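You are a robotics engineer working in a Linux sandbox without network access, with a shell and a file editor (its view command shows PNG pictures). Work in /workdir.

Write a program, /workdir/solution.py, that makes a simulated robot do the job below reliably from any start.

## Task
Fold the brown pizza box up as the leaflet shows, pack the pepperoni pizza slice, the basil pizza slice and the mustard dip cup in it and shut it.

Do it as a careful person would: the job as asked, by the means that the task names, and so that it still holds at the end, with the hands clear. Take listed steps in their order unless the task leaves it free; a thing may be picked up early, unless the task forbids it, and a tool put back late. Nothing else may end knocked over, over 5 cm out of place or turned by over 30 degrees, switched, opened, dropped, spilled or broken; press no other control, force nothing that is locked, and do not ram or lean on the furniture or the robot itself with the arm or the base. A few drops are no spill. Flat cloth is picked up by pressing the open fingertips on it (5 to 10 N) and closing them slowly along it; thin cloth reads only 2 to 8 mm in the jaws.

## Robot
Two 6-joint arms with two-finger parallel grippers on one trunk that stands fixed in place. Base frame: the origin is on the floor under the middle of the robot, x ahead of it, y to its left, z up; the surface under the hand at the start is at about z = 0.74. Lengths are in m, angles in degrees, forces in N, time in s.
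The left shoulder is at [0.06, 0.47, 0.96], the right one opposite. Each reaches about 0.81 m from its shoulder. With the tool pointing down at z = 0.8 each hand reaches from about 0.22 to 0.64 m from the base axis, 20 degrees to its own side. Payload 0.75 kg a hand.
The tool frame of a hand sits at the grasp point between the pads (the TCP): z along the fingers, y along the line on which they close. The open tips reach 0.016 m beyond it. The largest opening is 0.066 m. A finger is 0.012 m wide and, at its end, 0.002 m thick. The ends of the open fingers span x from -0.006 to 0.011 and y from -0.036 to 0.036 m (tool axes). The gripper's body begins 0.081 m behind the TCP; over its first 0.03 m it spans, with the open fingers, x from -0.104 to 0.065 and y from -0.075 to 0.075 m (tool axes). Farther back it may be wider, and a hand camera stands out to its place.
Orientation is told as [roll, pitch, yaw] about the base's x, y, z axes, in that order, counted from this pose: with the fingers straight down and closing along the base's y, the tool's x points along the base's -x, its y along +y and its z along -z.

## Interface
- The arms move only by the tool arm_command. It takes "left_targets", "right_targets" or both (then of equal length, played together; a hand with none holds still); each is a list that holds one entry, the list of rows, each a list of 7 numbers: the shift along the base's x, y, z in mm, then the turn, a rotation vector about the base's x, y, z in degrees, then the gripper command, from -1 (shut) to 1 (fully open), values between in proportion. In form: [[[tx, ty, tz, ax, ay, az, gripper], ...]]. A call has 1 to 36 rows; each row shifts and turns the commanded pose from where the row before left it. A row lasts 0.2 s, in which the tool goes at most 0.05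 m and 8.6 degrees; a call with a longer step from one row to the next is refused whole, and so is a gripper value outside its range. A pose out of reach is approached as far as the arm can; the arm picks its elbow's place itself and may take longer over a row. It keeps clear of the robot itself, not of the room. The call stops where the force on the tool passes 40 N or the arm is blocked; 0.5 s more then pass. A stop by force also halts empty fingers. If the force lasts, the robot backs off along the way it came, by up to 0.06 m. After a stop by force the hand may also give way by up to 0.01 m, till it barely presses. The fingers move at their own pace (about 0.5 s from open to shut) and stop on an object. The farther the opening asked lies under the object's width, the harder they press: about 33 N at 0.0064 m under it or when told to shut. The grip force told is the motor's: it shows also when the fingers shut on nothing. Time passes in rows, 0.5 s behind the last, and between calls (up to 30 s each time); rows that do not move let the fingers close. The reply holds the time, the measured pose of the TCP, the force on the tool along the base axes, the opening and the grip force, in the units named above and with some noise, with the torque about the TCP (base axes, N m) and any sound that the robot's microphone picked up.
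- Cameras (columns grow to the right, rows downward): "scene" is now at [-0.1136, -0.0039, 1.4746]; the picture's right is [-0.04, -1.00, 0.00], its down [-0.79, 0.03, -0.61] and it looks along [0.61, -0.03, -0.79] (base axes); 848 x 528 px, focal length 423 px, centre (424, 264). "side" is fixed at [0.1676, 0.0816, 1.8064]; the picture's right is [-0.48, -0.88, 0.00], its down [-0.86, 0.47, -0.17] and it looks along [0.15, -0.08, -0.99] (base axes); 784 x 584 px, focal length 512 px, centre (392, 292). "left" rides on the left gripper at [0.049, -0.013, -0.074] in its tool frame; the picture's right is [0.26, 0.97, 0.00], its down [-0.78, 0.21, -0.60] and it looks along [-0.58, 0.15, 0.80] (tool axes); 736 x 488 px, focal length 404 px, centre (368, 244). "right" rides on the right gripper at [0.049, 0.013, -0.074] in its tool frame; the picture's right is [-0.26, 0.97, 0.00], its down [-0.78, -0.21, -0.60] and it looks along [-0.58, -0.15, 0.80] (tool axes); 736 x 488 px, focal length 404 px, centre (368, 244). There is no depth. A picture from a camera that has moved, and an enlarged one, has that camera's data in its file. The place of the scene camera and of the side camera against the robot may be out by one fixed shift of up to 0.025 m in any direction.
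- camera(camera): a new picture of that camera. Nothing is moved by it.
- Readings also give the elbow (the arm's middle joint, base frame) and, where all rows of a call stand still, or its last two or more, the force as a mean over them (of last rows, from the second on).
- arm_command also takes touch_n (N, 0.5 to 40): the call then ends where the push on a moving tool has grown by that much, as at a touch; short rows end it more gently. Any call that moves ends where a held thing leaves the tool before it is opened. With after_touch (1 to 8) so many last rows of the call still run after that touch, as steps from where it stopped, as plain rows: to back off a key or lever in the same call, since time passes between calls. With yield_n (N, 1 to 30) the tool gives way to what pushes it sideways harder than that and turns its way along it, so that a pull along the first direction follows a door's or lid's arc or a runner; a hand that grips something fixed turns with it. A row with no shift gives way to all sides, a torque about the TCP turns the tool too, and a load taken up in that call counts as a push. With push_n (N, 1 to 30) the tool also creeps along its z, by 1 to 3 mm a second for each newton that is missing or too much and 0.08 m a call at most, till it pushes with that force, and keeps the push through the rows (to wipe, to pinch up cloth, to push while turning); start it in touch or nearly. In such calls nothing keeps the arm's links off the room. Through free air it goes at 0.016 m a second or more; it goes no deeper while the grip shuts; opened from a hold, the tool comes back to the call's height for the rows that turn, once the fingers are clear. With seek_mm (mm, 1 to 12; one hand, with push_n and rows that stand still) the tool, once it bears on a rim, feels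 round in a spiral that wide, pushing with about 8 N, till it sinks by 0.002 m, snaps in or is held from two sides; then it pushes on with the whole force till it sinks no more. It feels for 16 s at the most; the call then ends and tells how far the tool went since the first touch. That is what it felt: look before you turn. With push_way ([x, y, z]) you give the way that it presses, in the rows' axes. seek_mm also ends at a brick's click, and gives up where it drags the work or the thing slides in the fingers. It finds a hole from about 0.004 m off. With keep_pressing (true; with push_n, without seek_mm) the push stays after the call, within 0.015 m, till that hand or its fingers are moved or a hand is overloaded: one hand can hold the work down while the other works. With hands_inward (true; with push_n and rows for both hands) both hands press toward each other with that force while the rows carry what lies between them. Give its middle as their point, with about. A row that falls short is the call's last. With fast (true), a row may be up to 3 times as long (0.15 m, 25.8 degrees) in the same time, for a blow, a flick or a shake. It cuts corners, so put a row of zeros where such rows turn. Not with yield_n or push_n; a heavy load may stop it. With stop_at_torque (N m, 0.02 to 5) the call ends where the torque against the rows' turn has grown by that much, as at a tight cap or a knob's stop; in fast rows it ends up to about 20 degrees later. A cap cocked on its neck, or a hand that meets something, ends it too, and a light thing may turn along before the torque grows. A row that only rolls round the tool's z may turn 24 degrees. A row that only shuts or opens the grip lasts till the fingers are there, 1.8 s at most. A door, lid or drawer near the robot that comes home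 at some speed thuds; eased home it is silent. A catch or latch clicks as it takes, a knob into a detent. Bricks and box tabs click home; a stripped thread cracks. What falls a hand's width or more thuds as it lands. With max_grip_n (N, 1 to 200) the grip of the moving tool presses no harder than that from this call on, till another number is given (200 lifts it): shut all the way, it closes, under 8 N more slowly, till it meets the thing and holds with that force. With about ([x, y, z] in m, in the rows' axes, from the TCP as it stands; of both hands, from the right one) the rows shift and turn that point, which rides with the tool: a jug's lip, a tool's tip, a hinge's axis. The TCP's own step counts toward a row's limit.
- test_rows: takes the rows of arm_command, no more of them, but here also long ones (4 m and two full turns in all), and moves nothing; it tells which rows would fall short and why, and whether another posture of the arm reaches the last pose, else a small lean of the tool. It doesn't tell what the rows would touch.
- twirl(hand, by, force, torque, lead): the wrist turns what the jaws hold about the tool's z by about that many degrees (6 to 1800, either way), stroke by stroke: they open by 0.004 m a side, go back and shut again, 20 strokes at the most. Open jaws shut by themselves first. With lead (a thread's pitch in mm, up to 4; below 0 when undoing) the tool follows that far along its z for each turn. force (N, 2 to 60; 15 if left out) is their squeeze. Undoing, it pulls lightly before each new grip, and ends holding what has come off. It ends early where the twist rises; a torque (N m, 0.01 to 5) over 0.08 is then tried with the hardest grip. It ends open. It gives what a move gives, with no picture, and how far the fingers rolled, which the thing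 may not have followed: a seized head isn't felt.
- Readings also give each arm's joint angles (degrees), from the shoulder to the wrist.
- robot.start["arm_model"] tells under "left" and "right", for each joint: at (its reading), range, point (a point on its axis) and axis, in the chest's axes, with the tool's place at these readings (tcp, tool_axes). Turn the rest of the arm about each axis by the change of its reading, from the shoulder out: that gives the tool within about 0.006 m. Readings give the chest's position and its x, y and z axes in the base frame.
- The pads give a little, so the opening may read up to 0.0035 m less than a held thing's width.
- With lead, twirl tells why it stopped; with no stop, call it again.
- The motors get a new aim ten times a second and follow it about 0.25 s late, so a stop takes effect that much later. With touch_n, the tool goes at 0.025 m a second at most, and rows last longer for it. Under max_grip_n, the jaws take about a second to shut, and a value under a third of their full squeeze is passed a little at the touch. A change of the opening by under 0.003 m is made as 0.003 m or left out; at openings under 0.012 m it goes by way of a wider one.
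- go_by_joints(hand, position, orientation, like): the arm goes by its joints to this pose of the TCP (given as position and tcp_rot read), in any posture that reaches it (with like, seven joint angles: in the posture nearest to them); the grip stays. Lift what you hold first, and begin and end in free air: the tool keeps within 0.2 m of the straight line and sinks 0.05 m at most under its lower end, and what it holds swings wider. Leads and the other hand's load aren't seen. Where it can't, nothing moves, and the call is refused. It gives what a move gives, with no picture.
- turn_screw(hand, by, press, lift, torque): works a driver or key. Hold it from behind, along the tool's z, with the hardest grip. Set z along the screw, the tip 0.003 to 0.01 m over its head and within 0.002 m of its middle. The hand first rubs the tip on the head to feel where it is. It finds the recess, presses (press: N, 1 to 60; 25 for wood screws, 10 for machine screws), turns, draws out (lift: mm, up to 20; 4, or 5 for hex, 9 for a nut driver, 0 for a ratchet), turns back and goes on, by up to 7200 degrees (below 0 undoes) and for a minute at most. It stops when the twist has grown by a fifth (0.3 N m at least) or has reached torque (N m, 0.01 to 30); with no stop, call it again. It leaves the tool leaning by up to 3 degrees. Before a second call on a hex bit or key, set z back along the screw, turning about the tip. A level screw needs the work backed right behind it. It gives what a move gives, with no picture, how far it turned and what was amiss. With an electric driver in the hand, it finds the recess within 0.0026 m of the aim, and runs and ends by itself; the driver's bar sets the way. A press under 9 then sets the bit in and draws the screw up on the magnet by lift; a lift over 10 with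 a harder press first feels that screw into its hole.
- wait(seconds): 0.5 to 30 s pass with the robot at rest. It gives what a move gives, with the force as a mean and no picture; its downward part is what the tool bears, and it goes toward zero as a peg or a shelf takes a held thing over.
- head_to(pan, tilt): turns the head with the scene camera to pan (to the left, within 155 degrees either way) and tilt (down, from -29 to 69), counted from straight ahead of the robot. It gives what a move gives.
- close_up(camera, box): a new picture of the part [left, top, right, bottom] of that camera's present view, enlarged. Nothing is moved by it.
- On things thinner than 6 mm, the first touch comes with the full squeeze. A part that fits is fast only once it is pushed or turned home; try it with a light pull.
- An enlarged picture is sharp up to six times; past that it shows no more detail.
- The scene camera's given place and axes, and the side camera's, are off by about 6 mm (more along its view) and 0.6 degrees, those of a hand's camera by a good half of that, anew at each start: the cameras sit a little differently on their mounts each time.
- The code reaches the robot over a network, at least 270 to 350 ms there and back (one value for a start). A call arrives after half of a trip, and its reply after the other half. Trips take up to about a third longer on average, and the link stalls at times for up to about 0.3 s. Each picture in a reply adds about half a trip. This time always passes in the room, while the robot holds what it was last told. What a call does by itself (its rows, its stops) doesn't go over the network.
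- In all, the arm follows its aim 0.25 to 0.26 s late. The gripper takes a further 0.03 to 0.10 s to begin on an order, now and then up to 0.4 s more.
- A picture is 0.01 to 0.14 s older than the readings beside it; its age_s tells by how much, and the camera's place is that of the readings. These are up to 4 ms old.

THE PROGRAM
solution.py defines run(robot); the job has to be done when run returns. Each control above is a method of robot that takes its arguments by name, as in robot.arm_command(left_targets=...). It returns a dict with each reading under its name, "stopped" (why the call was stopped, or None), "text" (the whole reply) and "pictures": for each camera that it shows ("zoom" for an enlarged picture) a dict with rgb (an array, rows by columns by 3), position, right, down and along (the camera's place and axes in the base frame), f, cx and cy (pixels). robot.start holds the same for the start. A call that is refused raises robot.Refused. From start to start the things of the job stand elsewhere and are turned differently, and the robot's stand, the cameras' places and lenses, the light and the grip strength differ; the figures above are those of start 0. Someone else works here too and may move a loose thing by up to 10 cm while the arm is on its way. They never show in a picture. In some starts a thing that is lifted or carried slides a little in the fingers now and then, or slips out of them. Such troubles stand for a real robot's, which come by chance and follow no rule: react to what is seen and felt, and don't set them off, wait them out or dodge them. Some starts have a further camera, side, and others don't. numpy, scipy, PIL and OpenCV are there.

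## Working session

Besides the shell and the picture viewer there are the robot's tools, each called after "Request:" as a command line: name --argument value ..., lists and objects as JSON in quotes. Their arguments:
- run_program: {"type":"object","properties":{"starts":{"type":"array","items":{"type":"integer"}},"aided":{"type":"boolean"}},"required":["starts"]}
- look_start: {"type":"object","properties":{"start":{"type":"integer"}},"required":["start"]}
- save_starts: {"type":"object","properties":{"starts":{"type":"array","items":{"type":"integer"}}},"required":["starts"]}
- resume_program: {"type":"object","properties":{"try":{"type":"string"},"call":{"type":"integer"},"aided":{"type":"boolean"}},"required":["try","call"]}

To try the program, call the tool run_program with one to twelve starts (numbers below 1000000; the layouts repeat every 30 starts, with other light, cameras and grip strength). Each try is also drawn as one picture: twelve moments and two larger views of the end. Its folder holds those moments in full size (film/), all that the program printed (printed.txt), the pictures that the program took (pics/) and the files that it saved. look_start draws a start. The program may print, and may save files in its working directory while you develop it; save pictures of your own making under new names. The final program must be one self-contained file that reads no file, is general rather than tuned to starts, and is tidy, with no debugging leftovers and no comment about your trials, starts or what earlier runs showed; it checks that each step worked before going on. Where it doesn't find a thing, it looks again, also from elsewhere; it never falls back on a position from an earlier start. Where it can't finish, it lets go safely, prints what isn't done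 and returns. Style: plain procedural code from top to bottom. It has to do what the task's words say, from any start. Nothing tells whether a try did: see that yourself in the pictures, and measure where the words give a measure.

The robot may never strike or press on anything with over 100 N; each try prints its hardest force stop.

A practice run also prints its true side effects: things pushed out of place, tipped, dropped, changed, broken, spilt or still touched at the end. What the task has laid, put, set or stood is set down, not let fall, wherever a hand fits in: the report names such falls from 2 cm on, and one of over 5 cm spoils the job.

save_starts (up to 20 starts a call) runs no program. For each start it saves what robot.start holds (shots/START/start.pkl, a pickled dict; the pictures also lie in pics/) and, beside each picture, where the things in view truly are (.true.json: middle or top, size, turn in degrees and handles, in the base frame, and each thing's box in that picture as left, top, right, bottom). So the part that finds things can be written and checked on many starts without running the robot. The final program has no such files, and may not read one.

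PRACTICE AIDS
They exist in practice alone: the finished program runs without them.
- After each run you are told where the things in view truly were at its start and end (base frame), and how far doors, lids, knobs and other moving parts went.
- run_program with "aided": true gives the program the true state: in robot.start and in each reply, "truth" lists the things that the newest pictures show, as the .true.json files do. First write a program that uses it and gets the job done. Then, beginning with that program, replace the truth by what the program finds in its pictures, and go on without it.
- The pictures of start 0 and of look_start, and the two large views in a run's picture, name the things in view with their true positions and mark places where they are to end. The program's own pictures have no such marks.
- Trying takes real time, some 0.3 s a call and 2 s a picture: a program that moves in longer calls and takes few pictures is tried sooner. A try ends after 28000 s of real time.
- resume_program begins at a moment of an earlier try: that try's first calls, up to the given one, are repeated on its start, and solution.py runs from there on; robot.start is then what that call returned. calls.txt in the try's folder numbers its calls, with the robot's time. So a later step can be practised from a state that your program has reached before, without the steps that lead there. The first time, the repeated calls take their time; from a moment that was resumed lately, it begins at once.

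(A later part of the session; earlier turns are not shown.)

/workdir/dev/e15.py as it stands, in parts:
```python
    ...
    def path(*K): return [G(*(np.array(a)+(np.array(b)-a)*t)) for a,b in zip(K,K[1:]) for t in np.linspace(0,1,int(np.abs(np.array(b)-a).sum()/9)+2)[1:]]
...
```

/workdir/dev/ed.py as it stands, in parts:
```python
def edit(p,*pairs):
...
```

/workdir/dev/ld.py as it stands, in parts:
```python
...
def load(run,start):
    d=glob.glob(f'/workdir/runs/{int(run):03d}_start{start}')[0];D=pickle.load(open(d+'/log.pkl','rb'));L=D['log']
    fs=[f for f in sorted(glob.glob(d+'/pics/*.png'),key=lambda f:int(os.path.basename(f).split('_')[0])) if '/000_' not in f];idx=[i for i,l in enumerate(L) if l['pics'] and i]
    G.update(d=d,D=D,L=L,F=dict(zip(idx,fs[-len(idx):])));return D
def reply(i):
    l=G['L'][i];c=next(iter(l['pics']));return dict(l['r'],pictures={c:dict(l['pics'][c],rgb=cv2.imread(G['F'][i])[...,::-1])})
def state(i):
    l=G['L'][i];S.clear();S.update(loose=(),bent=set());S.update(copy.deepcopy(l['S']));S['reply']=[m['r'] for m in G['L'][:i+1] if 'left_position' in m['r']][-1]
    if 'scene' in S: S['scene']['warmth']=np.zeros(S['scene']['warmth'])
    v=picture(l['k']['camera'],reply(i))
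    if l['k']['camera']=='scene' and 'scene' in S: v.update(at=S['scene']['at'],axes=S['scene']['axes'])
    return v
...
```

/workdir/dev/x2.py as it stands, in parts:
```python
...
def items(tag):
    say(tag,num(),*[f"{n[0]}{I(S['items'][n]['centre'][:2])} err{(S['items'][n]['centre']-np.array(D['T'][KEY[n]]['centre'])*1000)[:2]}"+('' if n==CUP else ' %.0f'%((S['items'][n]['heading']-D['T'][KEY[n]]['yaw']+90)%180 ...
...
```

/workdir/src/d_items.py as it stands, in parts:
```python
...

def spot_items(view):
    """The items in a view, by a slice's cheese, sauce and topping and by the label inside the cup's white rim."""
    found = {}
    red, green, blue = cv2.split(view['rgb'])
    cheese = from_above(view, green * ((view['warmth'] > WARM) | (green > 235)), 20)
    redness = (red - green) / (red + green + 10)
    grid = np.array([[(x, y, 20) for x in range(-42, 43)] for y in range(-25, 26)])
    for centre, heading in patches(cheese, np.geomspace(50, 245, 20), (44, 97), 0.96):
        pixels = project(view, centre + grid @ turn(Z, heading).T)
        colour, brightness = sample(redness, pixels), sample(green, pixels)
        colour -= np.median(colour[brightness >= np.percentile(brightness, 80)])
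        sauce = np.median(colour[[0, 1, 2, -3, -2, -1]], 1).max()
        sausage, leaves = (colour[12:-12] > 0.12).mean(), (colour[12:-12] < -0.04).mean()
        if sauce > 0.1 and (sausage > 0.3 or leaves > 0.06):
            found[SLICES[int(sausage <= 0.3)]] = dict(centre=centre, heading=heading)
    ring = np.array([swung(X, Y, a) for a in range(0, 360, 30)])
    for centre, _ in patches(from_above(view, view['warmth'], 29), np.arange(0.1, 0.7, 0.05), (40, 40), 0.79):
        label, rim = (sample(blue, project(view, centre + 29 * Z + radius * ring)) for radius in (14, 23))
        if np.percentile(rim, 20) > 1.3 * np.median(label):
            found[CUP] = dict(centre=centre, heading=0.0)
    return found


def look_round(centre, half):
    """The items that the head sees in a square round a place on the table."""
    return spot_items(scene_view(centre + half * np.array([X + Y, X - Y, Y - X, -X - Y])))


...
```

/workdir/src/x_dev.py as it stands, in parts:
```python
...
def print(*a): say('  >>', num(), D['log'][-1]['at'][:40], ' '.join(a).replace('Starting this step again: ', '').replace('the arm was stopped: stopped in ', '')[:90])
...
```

```bash
cd /workdir && cat > /tmp/a.py <<'E'
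import pickle,numpy as np,collections
np.set_printoptions(suppress=True,precision=2,linewidth=200)
R=pickle.load(open('/tmp/im.pkl','rb'))
G=collections.defaultdict(list)
for r in R:
    best={}
    for kind,c,f in r['c']:
        k=[k for k,p in r['T'].items() if np.linalg.norm(p[:2]-c[:2])<22 and (k=='mdc')==(kind=='c')]
        if k: best[k[0]]=f
        else: G['false '+kind].append((f,r['run'],r['start'],r['i'],c[:2].round()))
    for k,f in best.items(): G[k].append((f,r['run'],r['start'],r['i'],r['cam']))
for k,v in G.items():
    F=np.array([x[0] for x in v]);print(k,len(v));print(np.percentile(F,[0,1,5,50,95,100],axis=0))
print([(np.array(x[0]),*x[1:]) for x in sorted(G['mdc'],key=lambda x:x[0][0])[:40:4]])
print([(np.array(x[0]),*x[1:]) for x in sorted(G['false c'],key=lambda x:-x[0][0])[:30:3]])
print([(np.array(x[0]),*x[1:]) for x in sorted(G['false s'],key=lambda x:-x[0][0])[:30:3]])
# misses of things wholly inside the picture
M=collections.Counter();N=collections.Counter();name={'pps':'pepperoni slice','bps':'basil slice','mdc':'dip cup'}
for r in R:
    for k,(p,b) in r['seen'].items():
        h,w=r['shape']
        if b[0]>3 and b[1]>3 and b[2]<w-3 and b[3]<h-3:
            N[k,r['cam']=='scene']+=1
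            if name[k] not in r['found']: M[k,r['cam'],r['run'],r['start']]+=1
print(N);print(M)
E
python /tmp/a.py
```

```text
pps 267
[[ 0.16  0.49  0.    0.15 -0.07]
 [ 0.17  0.51  0.    0.15 -0.07]
 [ 0.2   0.54  0.    0.17 -0.04]
 [ 0.28  0.67  0.    0.29 -0.  ]
 [ 0.34  0.71  0.06  0.43  0.  ]
 [ 0.36  0.75  0.16  0.44  0.  ]]
bps 264
[[-0.06  0.    0.15 -0.03 -0.36]
 [ 0.08  0.    0.16 -0.02 -0.34]
 [ 0.17  0.    0.17 -0.   -0.27]
 [ 0.26  0.04  0.18  0.01 -0.19]
 [ 0.33  0.06  0.31  0.02 -0.1 ]
 [ 0.34  0.07  0.64  0.03 -0.09]]
mdc 277
[[  0.82   0.18  -0.05 141.72  24.93]
 [  0.83   0.18  -0.05 145.29  26.26]
 [  1.31   0.24  -0.03 153.4   35.26]
 [  3.23   0.48  -0.01 219.14  58.79]
 [  5.5    0.63   0.   246.69 137.68]
 [  5.82   0.65   0.04 263.29 198.42]]
false c 25
[[  0.     0.14   0.    31.56  40.8 ]
 [  0.02   0.14   0.    31.98  40.81]
 [  0.07   0.16   0.    41.52  47.16]
 [  0.55   0.17   0.15 106.7  114.85]
 [  1.     0.26   0.28 148.5  156.08]
 [  1.01   0.3    0.35 156.99 157.53]]
false s 30
[[-0.1   0.    0.    0.   -0.  ]
 [-0.1   0.    0.    0.   -0.  ]
 [-0.1   0.    0.    0.   -0.  ]
 [-0.09  0.    0.    0.   -0.  ]
 [ 0.    0.    0.    0.   -0.  ]
 [ 0.    0.    0.    0.   -0.  ]]
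[(array([  0.82,   0.59,  -0.01, 224.2 ,  52.48], dtype=float32), '096', '246', 413, 'scene'), (array([  1.26,   0.18,  -0.01, 253.53, 198.33], dtype=float32), '104', '58', 114, 'scene'), (array([  1.28,   0.18,  -0.01, 254.53, 198.07], dtype=float32), '104', '58', 132, 'scene'), (array([  1.28,   0.18,  -0.01, 254.7 , 198.2 ], dtype=float32), '104', '58', 133, 'scene'), (array([  1.68,   0.32,  -0.01, 153.65,  80.77], dtype=float32), '096', '244', 87, 'left'), (array([  1.72,   0.24,  -0.02, 240.37, 138.55], dtype=float32), '104', '88', 418, 'scene'), (array([  1.73,   0.24,  -0.02, 240.51, 137.22], dtype=float32), '104', '88', 401, 'scene'), (array([  1.73,   0.24,  -0.02, 241.04, 136.46], dtype=float32), '096', '248', 392, 'scene'), (array([  1.73,   0.24,  -0.02, 240.54, 135.98], dtype=float32), '096', '248', 369, 'scene'), (array([  1.74,   0.24,  -0.02, 240.57, 137.36], dtype=float32), '104', '88', 419, 'scene')]
[(array([  1.01,   0.16,   0.16, 129.65, 127.28], dtype=float32), '104', '88', 36, array([516., 106.])), (array([ 0.98,  0.18,  0.18, 99.47, 99.11], dtype=float32), '103', '18', 94, array([ 334., -162.])), (array([  0.89,   0.16,   0.15, 137.64, 135.6 ], dtype=float32), '104', '88', 86, array([294., 223.])), (array([  0.71,   0.19,   0.15, 156.99, 152.12], dtype=float32), '104', '88', 88, array([393., 429.])), (array([  0.55,   0.27,   0.3 , 118.73, 129.59], dtype=float32), '100', '24', 437, array([333.,  66.])), (array([ 0.15,  0.23,  0.1 , 33.3 , 40.8 ], dtype=float32), '096', '163', 36, array([738., 115.])), (array([  0.11,   0.17,   0.06,  97.61, 115.39], dtype=float32), '100', '54', 55, array([279., 232.])), (array([  0.08,   0.17,   0.  , 106.7 , 102.65], dtype=float32), '103', '18', 79, array([542., 216.])), (array([ 0.  ,  0.24,  0.05, 31.56, 40.85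], dtype=float32), '096', '163', 36, array([739., 114.]))]
[(array([ 0.,  0.,  0.,  0., -0.]), '096', '248', 37, array([310., -95.])), (array([-0.,  0.,  0.,  0., -0.]), '096', '246', 93, array([430.,  23.])), (array([-0.,  0.,  0.,  0., -0.]), '096', '240', 89, array([428., 217.])), (array([-0.09,  0.  ,  0.  ,  0.  , -0.  ]), '103', '18', 62, array([508., 240.])), (array([-0.09,  0.  ,  0.  ,  0.  , -0.  ]), '103', '18', 62, array([508., 240.])), (array([-0.09,  0.  ,  0.  ,  0.  , -0.  ]), '103', '18', 66, array([508., 240.])), (array([-0.09,  0.  ,  0.  ,  0.  , -0.  ]), '103', '18', 66, array([508., 240.])), (array([-0.09,  0.  ,  0.  ,  0.  , -0.  ]), '103', '18', 66, array([508., 240.])), (array([-0.1,  0. ,  0. ,  0. , -0. ]), '103', '18', 61, array([508., 239.])), (array([-0.1,  0. ,  0. ,  0. , -0. ]), '103', '18', 61, array([508., 239.]))]
Counter()
Counter()
```

```bash
cd /workdir && cp src/d_items.py /tmp/d_old.py && python - <<'E'
import sys;sys.path.insert(0,'dev');from ed import edit
edit('d_items.py',('''        sausage, leaves = (colour[12:-12] > 0.12).mean(), (colour[12:-12] < -0.04).mean()
        if sauce > 0.1 and (sausage > 0.3 or leaves > 0.06):
''','''        sausage, leaves = (colour[12:-12] > 0.5 * sauce).mean(), (colour[12:-12] < -0.15 * sauce).mean()
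        if sauce > 0.04 and (sausage > 0.3 or leaves > 0.06):
'''),('''np.arange(0.1, 0.7, 0.05), (40, 40), 0.79):''','''np.geomspace(0.03, 0.6, 24), (40, 40), 0.79):'''),
('''> 1.3 * np.median(label)''','''> 1.07 * np.median(label)'''))
E
cat > /tmp/g.py <<'E'
import sys;sys.path.insert(0,'dev');from ld import *
import ld,re
old=open('/tmp/d_old.py').read();ns=dict(vars(sol));exec(old[old.index('def spot_items'):old.index('def look_round')],ns);old_spot=ns['spot_items']
orig=ld.reply
def glare(gain,add):
    def reply(i):
        r=orig(i);p=next(iter(r['pictures'].values()))
        p['rgb']=(np.clip((p['rgb']/255.)**2.2*gain+add,0,1)**(1/2.2)*255).round().astype('u1');return r
    ld.reply=reply
sh=lambda f:''.join(sorted(k[0] for k in f))
for run,start,idx in ((104,58,(111,114,134)),(104,88,(401,418)),(96,248,(369,392))):
    load(run,start)
    for i in idx:
        row=[]
        for g,a in ((1,0),(1,.1),(1,.2),(1,.3),(1.2,0),(1.4,0),(1.7,0),(1.3,.2)):
            glare(g,a);v=ld.state(i);row.append(sh(old_spot(v))+'>'+sh(spot_items(v)))
        print(run,start,i,*[f'{r:9}' for r in row])
E
python /tmp/g.py
```

```text
104 58 111 bp>bdp    bp>bdp    bp>bdp    b>bp      bp>bdp    bp>bdp    bp>b      b>bp     
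104 58 114 bp>bdp    bp>bdp    b>bdp     >bp       bp>bdp    bp>bdp    bp>bp     b>bp     
104 58 134 >d        >d        >d        >         >d        >         >         >        
104 88 401 dp>dp     dp>dp     d>dp      d>dp      dp>dp     dp>dp     dp>dp     bd>dp    
104 88 418 bd>bd     bd>bd     bd>bd     bd>bd     bd>bd     bd>bd     bd>bd     bd>bd    
96 248 369 dp>dp     dp>dp     d>dp      d>dp      dp>dp     dp>dp     dp>dp     dp>dp    
96 248 392 bd>bd     bd>bd     bd>bd     bd>bd     bd>bd     bd>bd     bd>bd     bd>bd    
```

```bash
cd /workdir && cp /tmp/im.pkl /tmp/im_old.pkl && OMP_NUM_THREADS=1 python dev/im.py 75 && python - <<'E'
import pickle,numpy as np
A,B=(pickle.load(open(f,'rb')) for f in ('/tmp/im_old.pkl','/tmp/im.pkl'))
name={'pepperoni slice':'pps','basil slice':'bps','dip cup':'mdc'};d=[];n=0
for a,b in zip(A,B):
    for k in set(a['found'])|set(b['found']):
        x,y=a['found'].get(k),b['found'].get(k);t=b['T'].get(name[k]);n+=1
        e=lambda p:None if p is None or t is None else round(float(np.linalg.norm(p[:2]-t[:2])),1)
        if x is None or y is None or np.linalg.norm(x-y)>1.0 or (e(y) or 0)>25: print(b['run'],b['start'],b['i'],b['cam'],k,e(x),e(y))
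print(n)
E
```

```text
30 599
096 240 80 left dip cup 5.7 4.3
096 241 72 right dip cup 3.5 3.5
104 28 67 left basil slice None 8.7
104 28 95 left dip cup 5.7 6.4
104 58 111 scene dip cup None 3.0
104 58 114 scene dip cup None 3.0
104 58 117 scene dip cup None 2.8
104 58 118 scene dip cup None 3.0
104 58 122 scene dip cup None 3.0
104 58 125 scene dip cup None 2.8
104 58 126 scene dip cup None 3.0
104 58 129 scene dip cup None 3.0
104 58 132 scene dip cup None 2.8
104 58 133 scene dip cup None 3.0
803
```

```bash
cd /workdir && cat src/[a-w]_*.py > solution.py && cp solution.py keep/v9.py && python -c "import solution" && awk 'length>120' solution.py; python -m pyflakes solution.py 2>&1 | head; ls -d runs/*_start* | sed 's/.*start//' | sort -n | uniq | tr '\n' ' '
```

```text
python3.13: No module named pyflakes
0 1 2 3 4 5 6 7 8 9 10 11 12 13 14 15 16 17 18 19 20 21 22 23 24 25 26 27 28 29 31 33 36 41 43 48 54 58 60 62 63 64 68 73 78 88 91 93 94 95 97 99 100 102 122 163 193 219 221 240 241 244 246 248 
```

Request:
run_program --starts '[628,659,663,696,746,768,787,823,864,890]'

```text
start 628: the program ran to its end; ended at 1143 s after 449 calls; force stops 0; side effects: none; picture: runs/105_start628/film.png
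truly, at the start (base frame, m): brown pizza box middle [0.474, 0.013, 0.741], turned 171.0 degrees; pepperoni pizza slice middle [0.376, 0.313, 0.75], turned 31.0 degrees; brown pizza box inside top [0.473, 0.012, 0.743], turned 171.0 degrees; basil pizza slice middle [0.735, 0.323, 0.75], turned -19.0 degrees; mustard dip cup middle [0.453, -0.506, 0.754], turned -104.0 degrees; brown pizza box right back ear middle [0.338, -0.089, 0.741], turned to 0.0 degrees (shut 90.0, open 0.0); brown pizza box right lid wing middle [0.329, -0.211, 0.741], turned to 0.0 degrees (shut 90.0, open 0.0); brown pizza box right front ear middle [0.376, 0.155, 0.741], turned to -0.0 degrees (shut 90.0, open 0.0); brown pizza box back wall middle [0.455, -0.108, 0.741], turned to -0.0 degrees (shut 90.0, open 0.0); brown pizza box right side middle [0.357, 0.032, 0.741], turned to 0.0 degrees (shut 90.0, open 0.0); brown pizza box lid middle [0.436, -0.225, 0.741], turned to 0.0 degrees (shut 90.0, open 0.0); brown pizza box front wall middle [0.493, 0.135, 0.741], turned to -0.0 degrees (shut 90.0, open 0.0); brown pizza box wall top middle [0.497, 0.162, 0.741], turned to -0.0 degrees (shut 90.0, open 0.0); brown pizza box inner wall middle [0.501, 0.189, 0.741], turned to 0.0 degrees (shut 90.0, open 0.0); brown pizza box lid flap middle [0.419, -0.337, 0.741], turned to 0.0 degrees (shut 90.0, open 0.0); brown pizza box left back ear middle [0.571, -0.126, 0.741], turned to 0.0 degrees (shut 90.0, open 0.0)
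truly, at the end (base frame, m): brown pizza box middle [0.371, 0.018, 0.741], turned 180.0 degrees; pepperoni pizza slice middle [0.404, 0.044, 0.753], turned -91.0 degrees; brown pizza box inside top [0.371, 0.016, 0.743], turned 180.0 degrees; basil pizza slice middle [0.336, 0.041, 0.753], turned -90.0 degrees; mustard dip cup middle [0.369, -0.038, 0.757], turned -104.0 degrees; brown pizza box wall top middle [0.372, 0.114, 0.79], turned to 88.6 degrees (shut 90.0, open 0.0)
truly, parts that move: brown pizza box right back ear turns from 90 (shut) to 0 (open) degrees: 0 at the start, -58.7 to 163 on the way, 89.6 at the end; brown pizza box right lid wing turns from 90 (shut) to 0 (open) degrees: 0 at the start, 0 to 147.2 on the way, 87.9 at the end; brown pizza box right front ear turns from 90 (shut) to 0 (open) degrees: -0 at the start, -58.7 to 163.3 on the way, 89.6 at the end; brown pizza box back wall turns from 90 (shut) to 0 (open) degrees: -0 at the start, -0 to 90.5 on the way, 89.8 at the end; brown pizza box right side turns from 90 (shut) to 0 (open) degrees: 0 at the start, 0 to 154.6 on the way, 90.2 at the end; brown pizza box lid turns from 90 (shut) to 0 (open) degrees: 0 at the start, 0 to 92.5 on the way, 92.5 at the end; brown pizza box front wall turns from 90 (shut) to 0 (open) degrees: -0 at the start, -0 to 90.2 on the way, 89.4 at the end; brown pizza box wall top turns from 90 (shut) to 0 (open) degrees: -0 at the start, -0 to 97.9 on the way, 88.6 at the end
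The box is folded, packed and shut.

start 659: the program ran to its end; ended at 1169 s after 467 calls; force stops 0; side effects: none; picture: runs/105_start659/film.png
truly, at the start (base frame, m): brown pizza box middle [0.442, 0.172, 0.741], turned 179.0 degrees; pepperoni pizza slice middle [0.5, 0.519, 0.75], turned 43.0 degrees; brown pizza box inside top [0.442, 0.171, 0.743], turned 179.0 degrees; basil pizza slice middle [0.651, 0.15, 0.75], turned 94.0 degrees; mustard dip cup middle [0.48, -0.315, 0.754], turned 16.0 degrees; brown pizza box inner wall middle [0.446, 0.35, 0.741], turned to 0.0 degrees (shut 90.0, open 0.0); brown pizza box wall top middle [0.445, 0.323, 0.741], turned to -0.0 degrees (shut 90.0, open 0.0); brown pizza box front wall middle [0.445, 0.296, 0.741], turned to -0.0 degrees (shut 90.0, open 0.0); brown pizza box right front ear middle [0.327, 0.3, 0.741], turned to -0.0 degrees (shut 90.0, open 0.0); brown pizza box left front ear middle [0.563, 0.295, 0.741], turned to -0.0 degrees (shut 90.0, open 0.0); brown pizza box right lid wing middle [0.328, -0.07, 0.741], turned to 0.0 degrees (shut 90.0, open 0.0); brown pizza box right back ear middle [0.322, 0.052, 0.741], turned to 0.0 degrees (shut 90.0, open 0.0); brown pizza box lid middle [0.437, -0.069, 0.741], turned to 0.0 degrees (shut 90.0, open 0.0); brown pizza box back wall middle [0.439, 0.049, 0.741], turned to -0.0 degrees (shut 90.0, open 0.0); brown pizza box right side middle [0.324, 0.175, 0.741], turned to 0.0 degrees (shut 90.0, open 0.0); brown pizza box left side middle [0.56, 0.17, 0.741], turned to 0.0 degrees (shut 90.0, open 0.0)
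truly, at the end (base frame, m): brown pizza box middle [0.37, 0.017, 0.741], turned -180.0 degrees; pepperoni pizza slice middle [0.406, 0.043, 0.753], turned -89.0 degrees; brown pizza box inside top [0.37, 0.015, 0.743], turned -180.0 degrees; basil pizza slice middle [0.337, 0.043, 0.753], turned 90.0 degrees; mustard dip cup middle [0.37, -0.04, 0.757], turned 19.0 degrees; brown pizza box wall top middle [0.37, 0.113, 0.79], turned to 88.2 degrees (shut 90.0, open 0.0)
truly, parts that move: brown pizza box inner wall turns from 90 (shut) to 0 (open) degrees: 0 at the start, -1.5 to 99.1 on the way, 90.9 at the end; brown pizza box wall top turns from 90 (shut) to 0 (open) degrees: -0 at the start, -0 to 98.3 on the way, 88.2 at the end; brown pizza box front wall turns from 90 (shut) to 0 (open) degrees: -0 at the start, -0 to 90.6 on the way, 89.4 at the end; brown pizza box right front ear turns from 90 (shut) to 0 (open) degrees: -0 at the start, -50.8 to 162.3 on the way, 89.6 at the end; brown pizza box left front ear turns from 90 (shut) to 0 (open) degrees: -0 at the start, -50.9 to 161.9 on the way, 89.6 at the end; brown pizza box right lid wing turns from 90 (shut) to 0 (open) degrees: 0 at the start, 0 to 145.2 on the way, 87.9 at the end; brown pizza box right back ear turns from 90 (shut) to 0 (open) degrees: 0 at the start, -50.8 to 162.5 on the way, 89.7 at the end; brown pizza box lid turns from 90 (shut) to 0 (open) degrees: 0 at the start, 0 to 92.1 on the way, 92.1 at the end
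Starting this step again: the basil slice is not in the fingers.
Starting this step again: the basil slice is not in the fingers.
The box is folded, packed and shut.

start 663: the program ran to its end; ended at 1119 s after 444 calls; force stops 0; side effects: none; picture: runs/105_start663/film.png
truly, at the start (base frame, m): brown pizza box middle [0.444, -0.094, 0.741], turned 28.0 degrees; pepperoni pizza slice middle [0.454, 0.358, 0.75], turned 146.0 degrees; brown pizza box inside top [0.443, -0.093, 0.743], turned 28.0 degrees; basil pizza slice middle [0.664, 0.381, 0.75], turned 179.0 degrees; mustard dip cup middle [0.5, -0.41, 0.754], turned -117.0 degrees; brown pizza box left side middle [0.339, -0.149, 0.741], turned to 0.0 degrees (shut 90.0, open 0.0); brown pizza box lid middle [0.331, 0.119, 0.741], turned to -0.0 degrees (shut 90.0, open 0.0); brown pizza box left back ear middle [0.282, -0.041, 0.741], turned to 0.0 degrees (shut 90.0, open 0.0); brown pizza box lid flap middle [0.278, 0.22, 0.741], turned to 0.0 degrees (shut 90.0, open 0.0); brown pizza box right lid wing middle [0.426, 0.173, 0.741], turned to 0.0 degrees (shut 90.0, open 0.0); brown pizza box back wall middle [0.386, 0.015, 0.741], turned to -0.0 degrees (shut 90.0, open 0.0); brown pizza box left lid wing middle [0.234, 0.072, 0.741], turned to 0.0 degrees (shut 90.0, open 0.0); brown pizza box left front ear middle [0.398, -0.26, 0.741], turned to -0.0 degrees (shut 90.0, open 0.0); brown pizza box front wall middle [0.502, -0.203, 0.741], turned to -0.0 degrees (shut 90.0, open 0.0); brown pizza box right back ear middle [0.491, 0.069, 0.741], turned to 0.0 degrees (shut 90.0, open 0.0); brown pizza box wall top middle [0.514, -0.227, 0.741], turned to -0.0 degrees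 (shut 90.0, open 0.0)
truly, at the end (base frame, m): brown pizza box middle [0.373, -0.016, 0.741], turned 0.0 degrees; pepperoni pizza slice middle [0.405, -0.041, 0.753], turned -91.0 degrees; brown pizza box inside top [0.373, -0.014, 0.743], turned 0.0 degrees; basil pizza slice middle [0.336, -0.043, 0.753], turned -90.0 degrees; brown pizza box wall top middle [0.372, -0.112, 0.79], turned to 90.2 degrees (shut 90.0, open 0.0)
truly, parts that move: brown pizza box left side turns from 90 (shut) to 0 (open) degrees: 0 at the start, 0 to 152.4 on the way, 90.5 at the end; brown pizza box lid turns from 90 (shut) to 0 (open) degrees: -0 at the start, -0 to 91.7 on the way, 91.7 at the end; brown pizza box left back ear turns from 90 (shut) to 0 (open) degrees: 0 at the start, -51.4 to 163.2 on the way, 89.8 at the end; brown pizza box lid flap turns from 90 (shut) to 0 (open) degrees: 0 at the start, -28.4 to 126.9 on the way, 88.5 at the end; brown pizza box right lid wing turns from 90 (shut) to 0 (open) degrees: 0 at the start, -0.1 to 145.7 on the way, 87.8 at the end; brown pizza box back wall turns from 90 (shut) to 0 (open) degrees: -0 at the start, -0 to 90.5 on the way, 90.3 at the end; brown pizza box left lid wing turns from 90 (shut) to 0 (open) degrees: 0 at the start, 0 to 146.6 on the way, 87.9 at the end; brown pizza box left front ear turns from 90 (shut) to 0 (open) degrees: -0 at the start, -51.4 to 162.1 on the way, 89.6 at the end
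The box is folded, packed and shut.

start 696: the program ran to its end; ended at 1162 s after 445 calls; force stops 0; side effects: none; picture: runs/105_start696/film.png
truly, at the start (base frame, m): brown pizza box middle [0.437, -0.044, 0.741], turned 16.0 degrees; pepperoni pizza slice middle [0.331, 0.443, 0.75], turned -89.0 degrees; brown pizza box inside top [0.436, -0.042, 0.743], turned 16.0 degrees; basil pizza slice middle [0.584, 0.386, 0.75], turned 105.0 degrees; mustard dip cup middle [0.44, -0.454, 0.754], turned 173.0 degrees; brown pizza box left side middle [0.323, -0.075, 0.741], turned to 0.0 degrees (shut 90.0, open 0.0); brown pizza box left front ear middle [0.357, -0.196, 0.741], turned to -0.0 degrees (shut 90.0, open 0.0); brown pizza box front wall middle [0.47, -0.162, 0.741], turned to -0.0 degrees (shut 90.0, open 0.0); brown pizza box wall top middle [0.477, -0.189, 0.741], turned to -0.0 degrees (shut 90.0, open 0.0); brown pizza box left back ear middle [0.29, 0.043, 0.741], turned to 0.0 degrees (shut 90.0, open 0.0); brown pizza box lid middle [0.372, 0.189, 0.741], turned to 0.0 degrees (shut 90.0, open 0.0); brown pizza box inner wall middle [0.484, -0.215, 0.741], turned to 0.0 degrees (shut 90.0, open 0.0); brown pizza box lid flap middle [0.342, 0.298, 0.741], turned to 0.0 degrees (shut 90.0, open 0.0); brown pizza box left lid wing middle [0.267, 0.163, 0.741], turned to 0.0 degrees (shut 90.0, open 0.0); brown pizza box back wall middle [0.404, 0.075, 0.741], turned to -0.0 degrees (shut 90.0, open 0.0); brown pizza box right lid wing middle [0.476, 0.221, 0.741], turned to 0.0 degrees (shut 90.0, open 0.0)
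truly, at the end (base frame, m): brown pizza box middle [0.364, -0.012, 0.741], turned 0.0 degrees; pepperoni pizza slice middle [0.397, -0.038, 0.753], turned -90.0 degrees; brown pizza box inside top [0.364, -0.01, 0.743], turned 0.0 degrees; basil pizza slice middle [0.331, -0.037, 0.753], turned 90.0 degrees; mustard dip cup middle [0.365, 0.044, 0.757], turned 171.0 degrees; brown pizza box wall top middle [0.364, -0.108, 0.79], turned to 90.2 degrees (shut 90.0, open 0.0)
truly, parts that move: brown pizza box left side turns from 90 (shut) to 0 (open) degrees: 0 at the start, 0 to 153.1 on the way, 90.4 at the end; brown pizza box left front ear turns from 90 (shut) to 0 (open) degrees: -0 at the start, -53.8 to 161.6 on the way, 89.6 at the end; brown pizza box front wall turns from 90 (shut) to 0 (open) degrees: -0 at the start, -0 to 90.5 on the way, 89.4 at the end; brown pizza box wall top turns from 90 (shut) to 0 (open) degrees: -0 at the start, -0 to 98.3 on the way, 90.2 at the end; brown pizza box left back ear turns from 90 (shut) to 0 (open) degrees: 0 at the start, -53.7 to 162.5 on the way, 89.6 at the end; brown pizza box lid turns from 90 (shut) to 0 (open) degrees: 0 at the start, 0 to 93 on the way, 93 at the end; brown pizza box inner wall turns from 90 (shut) to 0 (open) degrees: 0 at the start, -1.5 to 99.3 on the way, 88.9 at the end; brown pizza box lid flap turns from 90 (shut) to 0 (open) degrees: 0 at the start, -24.9 to 127 on the way, 87.1 at the end
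The box is folded, packed and shut.

start 746: the program ran to its end; ended at 1081 s after 429 calls; force stops 0; side effects: none; picture: runs/105_start746/film.png
truly, at the start (base frame, m): brown pizza box middle [0.46, 0.163, 0.741], turned -176.0 degrees; pepperoni pizza slice middle [0.352, 0.547, 0.75], turned 118.0 degrees; brown pizza box inside top [0.46, 0.162, 0.743], turned -176.0 degrees; basil pizza slice middle [0.479, 0.433, 0.75], turned -41.0 degrees; mustard dip cup middle [0.654, -0.306, 0.754], turned -15.0 degrees; brown pizza box right front ear middle [0.333, 0.279, 0.741], turned to -0.0 degrees (shut 90.0, open 0.0); brown pizza box right back ear middle [0.352, 0.032, 0.741], turned to 0.0 degrees (shut 90.0, open 0.0); brown pizza box right lid wing middle [0.371, -0.089, 0.741], turned to 0.0 degrees (shut 90.0, open 0.0); brown pizza box inner wall middle [0.446, 0.34, 0.741], turned to 0.0 degrees (shut 90.0, open 0.0); brown pizza box wall top middle [0.449, 0.314, 0.741], turned to -0.0 degrees (shut 90.0, open 0.0); brown pizza box front wall middle [0.451, 0.286, 0.741], turned to -0.0 degrees (shut 90.0, open 0.0); brown pizza box right side middle [0.342, 0.154, 0.741], turned to 0.0 degrees (shut 90.0, open 0.0); brown pizza box back wall middle [0.47, 0.04, 0.741], turned to -0.0 degrees (shut 90.0, open 0.0); brown pizza box lid middle [0.479, -0.077, 0.741], turned to 0.0 degrees (shut 90.0, open 0.0); brown pizza box lid flap middle [0.487, -0.19, 0.741], turned to 0.0 degrees (shut 90.0, open 0.0); brown pizza box left front ear middle [0.568, 0.297, 0.741], turned to -0.0 degrees (shut 90.0, open 0.0)
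truly, at the end (base frame, m): brown pizza box middle [0.37, 0.022, 0.741], turned -179.0 degrees; pepperoni pizza slice middle [0.404, 0.049, 0.753], turned 91.0 degrees; basil pizza slice middle [0.333, 0.047, 0.753], turned -89.0 degrees; mustard dip cup middle [0.37, -0.037, 0.757], turned -5.0 degrees; brown pizza box wall top middle [0.368, 0.118, 0.79], turned to 90.2 degrees (shut 90.0, open 0.0)
truly, parts that move: brown pizza box right front ear turns from 90 (shut) to 0 (open) degrees: -0 at the start, -48.9 to 163.4 on the way, 89.6 at the end; brown pizza box right back ear turns from 90 (shut) to 0 (open) degrees: 0 at the start, -48.8 to 161.8 on the way, 89.6 at the end; brown pizza box right lid wing turns from 90 (shut) to 0 (open) degrees: 0 at the start, 0 to 146.3 on the way, 87.9 at the end; brown pizza box inner wall turns from 90 (shut) to 0 (open) degrees: 0 at the start, -1.3 to 101 on the way, 88.9 at the end; brown pizza box wall top turns from 90 (shut) to 0 (open) degrees: -0 at the start, -0 to 98.3 on the way, 90.2 at the end; brown pizza box front wall turns from 90 (shut) to 0 (open) degrees: -0 at the start, -0 to 90.5 on the way, 89.4 at the end; brown pizza box right side turns from 90 (shut) to 0 (open) degrees: 0 at the start, 0 to 151.7 on the way, 90.3 at the end; brown pizza box back wall turns from 90 (shut) to 0 (open) degrees: -0 at the start, -0 to 90.5 on the way, 89.7 at the end
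Starting this step again: the basil slice has moved.
The box is folded, packed and shut.

start 768: the program ran to its end; ended at 1133 s after 466 calls; force stops 2, the hardest at 81 N; side effects: none; picture: runs/105_start768/film.png
truly, at the start (base frame, m): brown pizza box middle [0.429, 0.035, 0.741], turned 161.0 degrees; pepperoni pizza slice middle [0.512, 0.31, 0.75], turned 3.0 degrees; brown pizza box inside top [0.429, 0.033, 0.743], turned 161.0 degrees; basil pizza slice middle [0.681, 0.401, 0.75], turned -68.0 degrees; mustard dip cup middle [0.541, -0.357, 0.754], turned 24.0 degrees; brown pizza box back wall middle [0.389, -0.082, 0.741], turned to -0.0 degrees (shut 90.0, open 0.0); brown pizza box right back ear middle [0.278, -0.043, 0.741], turned to 0.0 degrees (shut 90.0, open 0.0); brown pizza box lid middle [0.351, -0.193, 0.741], turned to 0.0 degrees (shut 90.0, open 0.0); brown pizza box right lid wing middle [0.247, -0.161, 0.741], turned to 0.0 degrees (shut 90.0, open 0.0); brown pizza box right side middle [0.318, 0.073, 0.741], turned to 0.0 degrees (shut 90.0, open 0.0); brown pizza box left back ear middle [0.501, -0.12, 0.741], turned to 0.0 degrees (shut 90.0, open 0.0); brown pizza box left lid wing middle [0.452, -0.232, 0.741], turned to 0.0 degrees (shut 90.0, open 0.0); brown pizza box right front ear middle [0.358, 0.191, 0.741], turned to -0.0 degrees (shut 90.0, open 0.0); brown pizza box left side middle [0.541, -0.004, 0.741], turned to 0.0 degrees (shut 90.0, open 0.0); brown pizza box lid flap middle [0.314, -0.301, 0.741], turned to 0.0 degrees (shut 90.0, open 0.0); brown pizza box front wall middle [0.47, 0.151, 0.741], turned to -0.0 degrees (shut 90.0, open 0.0)
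truly, at the end (base frame, m): brown pizza box middle [0.371, 0.012, 0.741], turned 178.0 degrees; pepperoni pizza slice middle [0.404, 0.032, 0.753], turned -92.0 degrees; brown pizza box inside top [0.371, 0.01, 0.743], turned 178.0 degrees; basil pizza slice middle [0.337, 0.039, 0.753], turned -92.0 degrees; mustard dip cup middle [0.37, -0.045, 0.757], turned 23.0 degrees; brown pizza box wall top middle [0.375, 0.108, 0.79], turned to 90.1 degrees (shut 90.0, open 0.0)
truly, parts that move: brown pizza box back wall turns from 90 (shut) to 0 (open) degrees: -0 at the start, -0 to 90.5 on the way, 89.5 at the end; brown pizza box right back ear turns from 90 (shut) to 0 (open) degrees: 0 at the start, -61 to 162.5 on the way, 89.6 at the end; brown pizza box lid turns from 90 (shut) to 0 (open) degrees: 0 at the start, 0 to 92.7 on the way, 92.7 at the end; brown pizza box right lid wing turns from 90 (shut) to 0 (open) degrees: 0 at the start, -0.2 to 145.6 on the way, 87.9 at the end; brown pizza box right side turns from 90 (shut) to 0 (open) degrees: 0 at the start, 0 to 155.3 on the way, 90.3 at the end; brown pizza box left back ear turns from 90 (shut) to 0 (open) degrees: 0 at the start, -72.1 to 164.4 on the way, 89.6 at the end; brown pizza box left lid wing turns from 90 (shut) to 0 (open) degrees: 0 at the start, 0 to 147 on the way, 87.9 at the end; brown pizza box right front ear turns from 90 (shut) to 0 (open) degrees: -0 at the start, -61.1 to 162.1 on the way, 89.6 at the end
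Starting this step again: the basil slice has moved.
While freeing the hands: the arm was stopped: stopped in row 6 (left hand): the force on the tool passed its limit at 81 N (the readings are from after the stop); the commanded pose is now the measured one.
The box is folded, packed and shut.

start 787: the program ran to its end; ended at 1124 s after 452 calls; force stops 0; side effects: none; picture: runs/105_start787/film.png
truly, at the start (base frame, m): brown pizza box middle [0.465, 0.116, 0.741], turned 167.0 degrees; pepperoni pizza slice middle [0.421, 0.442, 0.75], turned -107.0 degrees; brown pizza box inside top [0.464, 0.114, 0.743], turned 167.0 degrees; basil pizza slice middle [0.681, 0.48, 0.75], turned -128.0 degrees; mustard dip cup middle [0.501, -0.364, 0.754], turned 20.0 degrees; brown pizza box right back ear middle [0.322, 0.022, 0.741], turned to 0.0 degrees (shut 90.0, open 0.0); brown pizza box right lid wing middle [0.304, -0.098, 0.741], turned to 0.0 degrees (shut 90.0, open 0.0); brown pizza box back wall middle [0.437, -0.005, 0.741], turned to -0.0 degrees (shut 90.0, open 0.0); brown pizza box lid middle [0.411, -0.12, 0.741], turned to 0.0 degrees (shut 90.0, open 0.0); brown pizza box right side middle [0.35, 0.142, 0.741], turned to 0.0 degrees (shut 90.0, open 0.0); brown pizza box left back ear middle [0.552, -0.03, 0.741], turned to 0.0 degrees (shut 90.0, open 0.0); brown pizza box left lid wing middle [0.516, -0.147, 0.741], turned to 0.0 degrees (shut 90.0, open 0.0); brown pizza box lid flap middle [0.385, -0.23, 0.741], turned to 0.0 degrees (shut 90.0, open 0.0); brown pizza box right front ear middle [0.378, 0.264, 0.741], turned to -0.0 degrees (shut 90.0, open 0.0); brown pizza box inner wall middle [0.505,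 0.289, 0.741], turned to 0.0 degrees (shut 90.0, open 0.0); brown pizza box wall top middle [0.499, 0.262, 0.741], turned to -0.0 degrees (shut 90.0, open 0.0)
truly, at the end (base frame, m): brown pizza box middle [0.37, 0.018, 0.741], turned -180.0 degrees; pepperoni pizza slice middle [0.405, 0.043, 0.753], turned -89.0 degrees; brown pizza box inside top [0.37, 0.016, 0.743], turned -180.0 degrees; basil pizza slice middle [0.336, 0.042, 0.753], turned -89.0 degrees; mustard dip cup middle [0.371, -0.039, 0.757], turned 20.0 degrees; brown pizza box wall top middle [0.37, 0.114, 0.79], turned to 89.6 degrees (shut 90.0, open 0.0)
truly, parts that move: brown pizza box right back ear turns from 90 (shut) to 0 (open) degrees: 0 at the start, -56.3 to 162.9 on the way, 89.6 at the end; brown pizza box right lid wing turns from 90 (shut) to 0 (open) degrees: 0 at the start, 0 to 145.3 on the way, 87.9 at the end; brown pizza box back wall turns from 90 (shut) to 0 (open) degrees: -0 at the start, -0 to 90.5 on the way, 89.6 at the end; brown pizza box lid turns from 90 (shut) to 0 (open) degrees: 0 at the start, 0 to 92.8 on the way, 92.8 at the end; brown pizza box right side turns from 90 (shut) to 0 (open) degrees: 0 at the start, 0 to 153.9 on the way, 90.5 at the end; brown pizza box left back ear turns from 90 (shut) to 0 (open) degrees: 0 at the start, -57.8 to 164.9 on the way, 89.6 at the end; brown pizza box left lid wing turns from 90 (shut) to 0 (open) degrees: 0 at the start, 0 to 146.7 on the way, 87.9 at the end; brown pizza box lid flap turns from 90 (shut) to 0 (open) degrees: 0 at the start, -25.6 to 127.3 on the way, 87.3 at the end
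The box is folded, packed and shut.

start 823: the program ran to its end; ended at 1115 s after 435 calls; force stops 0; side effects: none; picture: runs/105_start823/film.png
truly, at the start (base frame, m): brown pizza box middle [0.481, -0.008, 0.741], turned -167.0 degrees; pepperoni pizza slice middle [0.355, 0.39, 0.75], turned 34.0 degrees; brown pizza box inside top [0.482, -0.01, 0.743], turned -167.0 degrees; basil pizza slice middle [0.66, 0.298, 0.75], turned 169.0 degrees; mustard dip cup middle [0.438, -0.439, 0.754], turned -78.0 degrees; brown pizza box right back ear middle [0.394, -0.154, 0.741], turned to 0.0 degrees (shut 90.0, open 0.0); brown pizza box right side middle [0.366, -0.035, 0.741], turned to 0.0 degrees (shut 90.0, open 0.0); brown pizza box right front ear middle [0.338, 0.087, 0.741], turned to -0.0 degrees (shut 90.0, open 0.0); brown pizza box right lid wing middle [0.431, -0.271, 0.741], turned to 0.0 degrees (shut 90.0, open 0.0); brown pizza box inner wall middle [0.441, 0.165, 0.741], turned to 0.0 degrees (shut 90.0, open 0.0); brown pizza box wall top middle [0.447, 0.139, 0.741], turned to -0.0 degrees (shut 90.0, open 0.0); brown pizza box front wall middle [0.453, 0.112, 0.741], turned to -0.0 degrees (shut 90.0, open 0.0); brown pizza box back wall middle [0.509, -0.128, 0.741], turned to -0.0 degrees (shut 90.0, open 0.0); brown pizza box lid middle [0.536, -0.243, 0.741], turned to 0.0 degrees (shut 90.0, open 0.0); brown pizza box left front ear middle [0.568, 0.14, 0.741], turned to -0.0 degrees (shut 90.0, open 0.0); brown pizza box left back ear middle [0.624, -0.101, 0.741], turned to 0.0 degrees (shut 90.0, open 0.0)
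truly, at the end (base frame, m): brown pizza box middle [0.373, 0.018, 0.741], turned -180.0 degrees; pepperoni pizza slice middle [0.406, 0.043, 0.753], turned 90.0 degrees; brown pizza box inside top [0.373, 0.016, 0.743], turned -180.0 degrees; basil pizza slice middle [0.339, 0.043, 0.753], turned 90.0 degrees; mustard dip cup middle [0.372, -0.037, 0.757], turned -78.0 degrees; brown pizza box wall top middle [0.373, 0.114, 0.79], turned to 90.0 degrees (shut 90.0, open 0.0)
truly, parts that move: brown pizza box right back ear turns from 90 (shut) to 0 (open) degrees: 0 at the start, -62.7 to 161.4 on the way, 89.6 at the end; brown pizza box right side turns from 90 (shut) to 0 (open) degrees: 0 at the start, 0 to 155.8 on the way, 90 at the end; brown pizza box right front ear turns from 90 (shut) to 0 (open) degrees: -0 at the start, -62.7 to 161.3 on the way, 89.6 at the end; brown pizza box right lid wing turns from 90 (shut) to 0 (open) degrees: 0 at the start, 0 to 145.4 on the way, 87.8 at the end; brown pizza box inner wall turns from 90 (shut) to 0 (open) degrees: 0 at the start, -1.4 to 102.4 on the way, 89.1 at the end; brown pizza box wall top turns from 90 (shut) to 0 (open) degrees: -0 at the start, -0 to 97.8 on the way, 90 at the end; brown pizza box front wall turns from 90 (shut) to 0 (open) degrees: -0 at the start, -0 to 90.5 on the way, 89.4 at the end; brown pizza box back wall turns from 90 (shut) to 0 (open) degrees: -0 at the start, -0.1 to 90.5 on the way, 89.4 at the end
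The box is folded, packed and shut.

start 864: the program ran to its end; ended at 1073 s after 424 calls; force stops 0; side effects: none; picture: runs/105_start864/film.png
truly, at the start (base frame, m): brown pizza box middle [0.421, 0.042, 0.741], turned 147.0 degrees; pepperoni pizza slice middle [0.39, 0.439, 0.75], turned 94.0 degrees; brown pizza box inside top [0.42, 0.04, 0.743], turned 147.0 degrees; basil pizza slice middle [0.498, 0.391, 0.75], turned 1.0 degrees; mustard dip cup middle [0.387, -0.396, 0.754], turned 148.0 degrees; brown pizza box back wall middle [0.355, -0.062, 0.741], turned to -0.0 degrees (shut 90.0, open 0.0); brown pizza box right front ear middle [0.389, 0.21, 0.741], turned to -0.0 degrees (shut 90.0, open 0.0); brown pizza box right back ear middle [0.256, 0.002, 0.741], turned to 0.0 degrees (shut 90.0, open 0.0); brown pizza box lid middle [0.291, -0.162, 0.741], turned to 0.0 degrees (shut 90.0, open 0.0); brown pizza box left back ear middle [0.455, -0.125, 0.741], turned to 0.0 degrees (shut 90.0, open 0.0); brown pizza box right side middle [0.322, 0.105, 0.741], turned to 0.0 degrees (shut 90.0, open 0.0); brown pizza box right lid wing middle [0.198, -0.106, 0.741], turned to 0.0 degrees (shut 90.0, open 0.0); brown pizza box wall top middle [0.503, 0.169, 0.741], turned to -0.0 degrees (shut 90.0, open 0.0); brown pizza box inner wall middle [0.517, 0.191, 0.741], turned to 0.0 degrees (shut 90.0, open 0.0); brown pizza box front wall middle [0.488, 0.145, 0.741], turned to -0.0 degrees (shut 90.0, open 0.0); brown pizza box left side middle [0.521, -0.022, 0.741], turned to 0.0 degrees (shut 90.0, open 0.0)
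truly, at the end (base frame, m): brown pizza box middle [0.371, 0.015, 0.741], turned -180.0 degrees; pepperoni pizza slice middle [0.403, 0.043, 0.753], turned 90.0 degrees; brown pizza box inside top [0.371, 0.014, 0.743], turned -180.0 degrees; basil pizza slice middle [0.338, 0.041, 0.753], turned -90.0 degrees; mustard dip cup middle [0.372, -0.039, 0.757], turned 149.0 degrees; brown pizza box wall top middle [0.37, 0.111, 0.79], turned to 88.5 degrees (shut 90.0, open 0.0)
truly, parts that move: brown pizza box back wall turns from 90 (shut) to 0 (open) degrees: -0 at the start, -0 to 90.5 on the way, 89.8 at the end; brown pizza box right front ear turns from 90 (shut) to 0 (open) degrees: -0 at the start, -52.1 to 162 on the way, 89.6 at the end; brown pizza box right back ear turns from 90 (shut) to 0 (open) degrees: 0 at the start, -52.1 to 162.8 on the way, 89.6 at the end; brown pizza box lid turns from 90 (shut) to 0 (open) degrees: 0 at the start, 0 to 92.4 on the way, 92.4 at the end; brown pizza box left back ear turns from 90 (shut) to 0 (open) degrees: 0 at the start, -71.1 to 161.7 on the way, 89.6 at the end; brown pizza box right side turns from 90 (shut) to 0 (open) degrees: 0 at the start, 0 to 152.6 on the way, 90.4 at the end; brown pizza box right lid wing turns from 90 (shut) to 0 (open) degrees: 0 at the start, -0.4 to 146.4 on the way, 87.9 at the end; brown pizza box wall top turns from 90 (shut) to 0 (open) degrees: -0 at the start, -0 to 98.3 on the way, 88.5 at the end
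The box is folded, packed and shut.

start 890: the program ran to its end; ended at 1127 s after 447 calls; force stops 0; side effects: none; picture: runs/105_start890/film.png
truly, at the start (base frame, m): brown pizza box middle [0.481, 0.029, 0.741], turned -178.0 degrees; pepperoni pizza slice middle [0.386, 0.401, 0.75], turned -162.0 degrees; brown pizza box inside top [0.481, 0.028, 0.743], turned -178.0 degrees; basil pizza slice middle [0.585, 0.326, 0.75], turned 33.0 degrees; mustard dip cup middle [0.613, -0.38, 0.754], turned -25.0 degrees; brown pizza box right front ear middle [0.359, 0.15, 0.741], turned to -0.0 degrees (shut 90.0, open 0.0); brown pizza box right back ear middle [0.367, -0.097, 0.741], turned to 0.0 degrees (shut 90.0, open 0.0); brown pizza box inner wall middle [0.475, 0.207, 0.741], turned to 0.0 degrees (shut 90.0, open 0.0); brown pizza box wall top middle [0.476, 0.18, 0.741], turned to -0.0 degrees (shut 90.0, open 0.0); brown pizza box front wall middle [0.477, 0.152, 0.741], turned to -0.0 degrees (shut 90.0, open 0.0); brown pizza box right lid wing middle [0.381, -0.219, 0.741], turned to 0.0 degrees (shut 90.0, open 0.0); brown pizza box right side middle [0.363, 0.025, 0.741], turned to 0.0 degrees (shut 90.0, open 0.0); brown pizza box back wall middle [0.485, -0.094, 0.741], turned to -0.0 degrees (shut 90.0, open 0.0); brown pizza box lid middle [0.489, -0.212, 0.741], turned to 0.0 degrees (shut 90.0, open 0.0); brown pizza box left front ear middle [0.595, 0.158, 0.741], turned to -0.0 degrees (shut 90.0, open 0.0); brown pizza box lid flap middle [0.493, -0.325, 0.741], turned to 0.0 degrees (shut 90.0, open 0.0)
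truly, at the end (base frame, m): brown pizza box middle [0.373, 0.015, 0.741], turned 180.0 degrees; pepperoni pizza slice middle [0.407, 0.038, 0.753], turned 90.0 degrees; brown pizza box inside top [0.373, 0.013, 0.743], turned 180.0 degrees; basil pizza slice middle [0.34, 0.041, 0.753], turned -89.0 degrees; mustard dip cup middle [0.371, -0.041, 0.757], turned -28.0 degrees; brown pizza box wall top middle [0.374, 0.111, 0.789], turned to 91.1 degrees (shut 90.0, open 0.0)
truly, parts that move: brown pizza box right front ear turns from 90 (shut) to 0 (open) degrees: -0 at the start, -47.5 to 161.3 on the way, 89.6 at the end; brown pizza box right back ear turns from 90 (shut) to 0 (open) degrees: 0 at the start, -47.4 to 163.2 on the way, 89.6 at the end; brown pizza box inner wall turns from 90 (shut) to 0 (open) degrees: 0 at the start, -0.7 to 99 on the way, 88.1 at the end; brown pizza box wall top turns from 90 (shut) to 0 (open) degrees: -0 at the start, -0 to 98 on the way, 91.1 at the end; brown pizza box front wall turns from 90 (shut) to 0 (open) degrees: -0 at the start, -0 to 89.9 on the way, 89.4 at the end; brown pizza box right lid wing turns from 90 (shut) to 0 (open) degrees: 0 at the start, 0 to 145.2 on the way, 87.8 at the end; brown pizza box right side turns from 90 (shut) to 0 (open) degrees: 0 at the start, 0 to 151.4 on the way, 90.1 at the end; brown pizza box back wall turns from 90 (shut) to 0 (open) degrees: -0 at the start, -0 to 90.5 on the way, 89.5 at the end
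Starting this step again: the dip cup has moved.
The box is folded, packed and shut.
```

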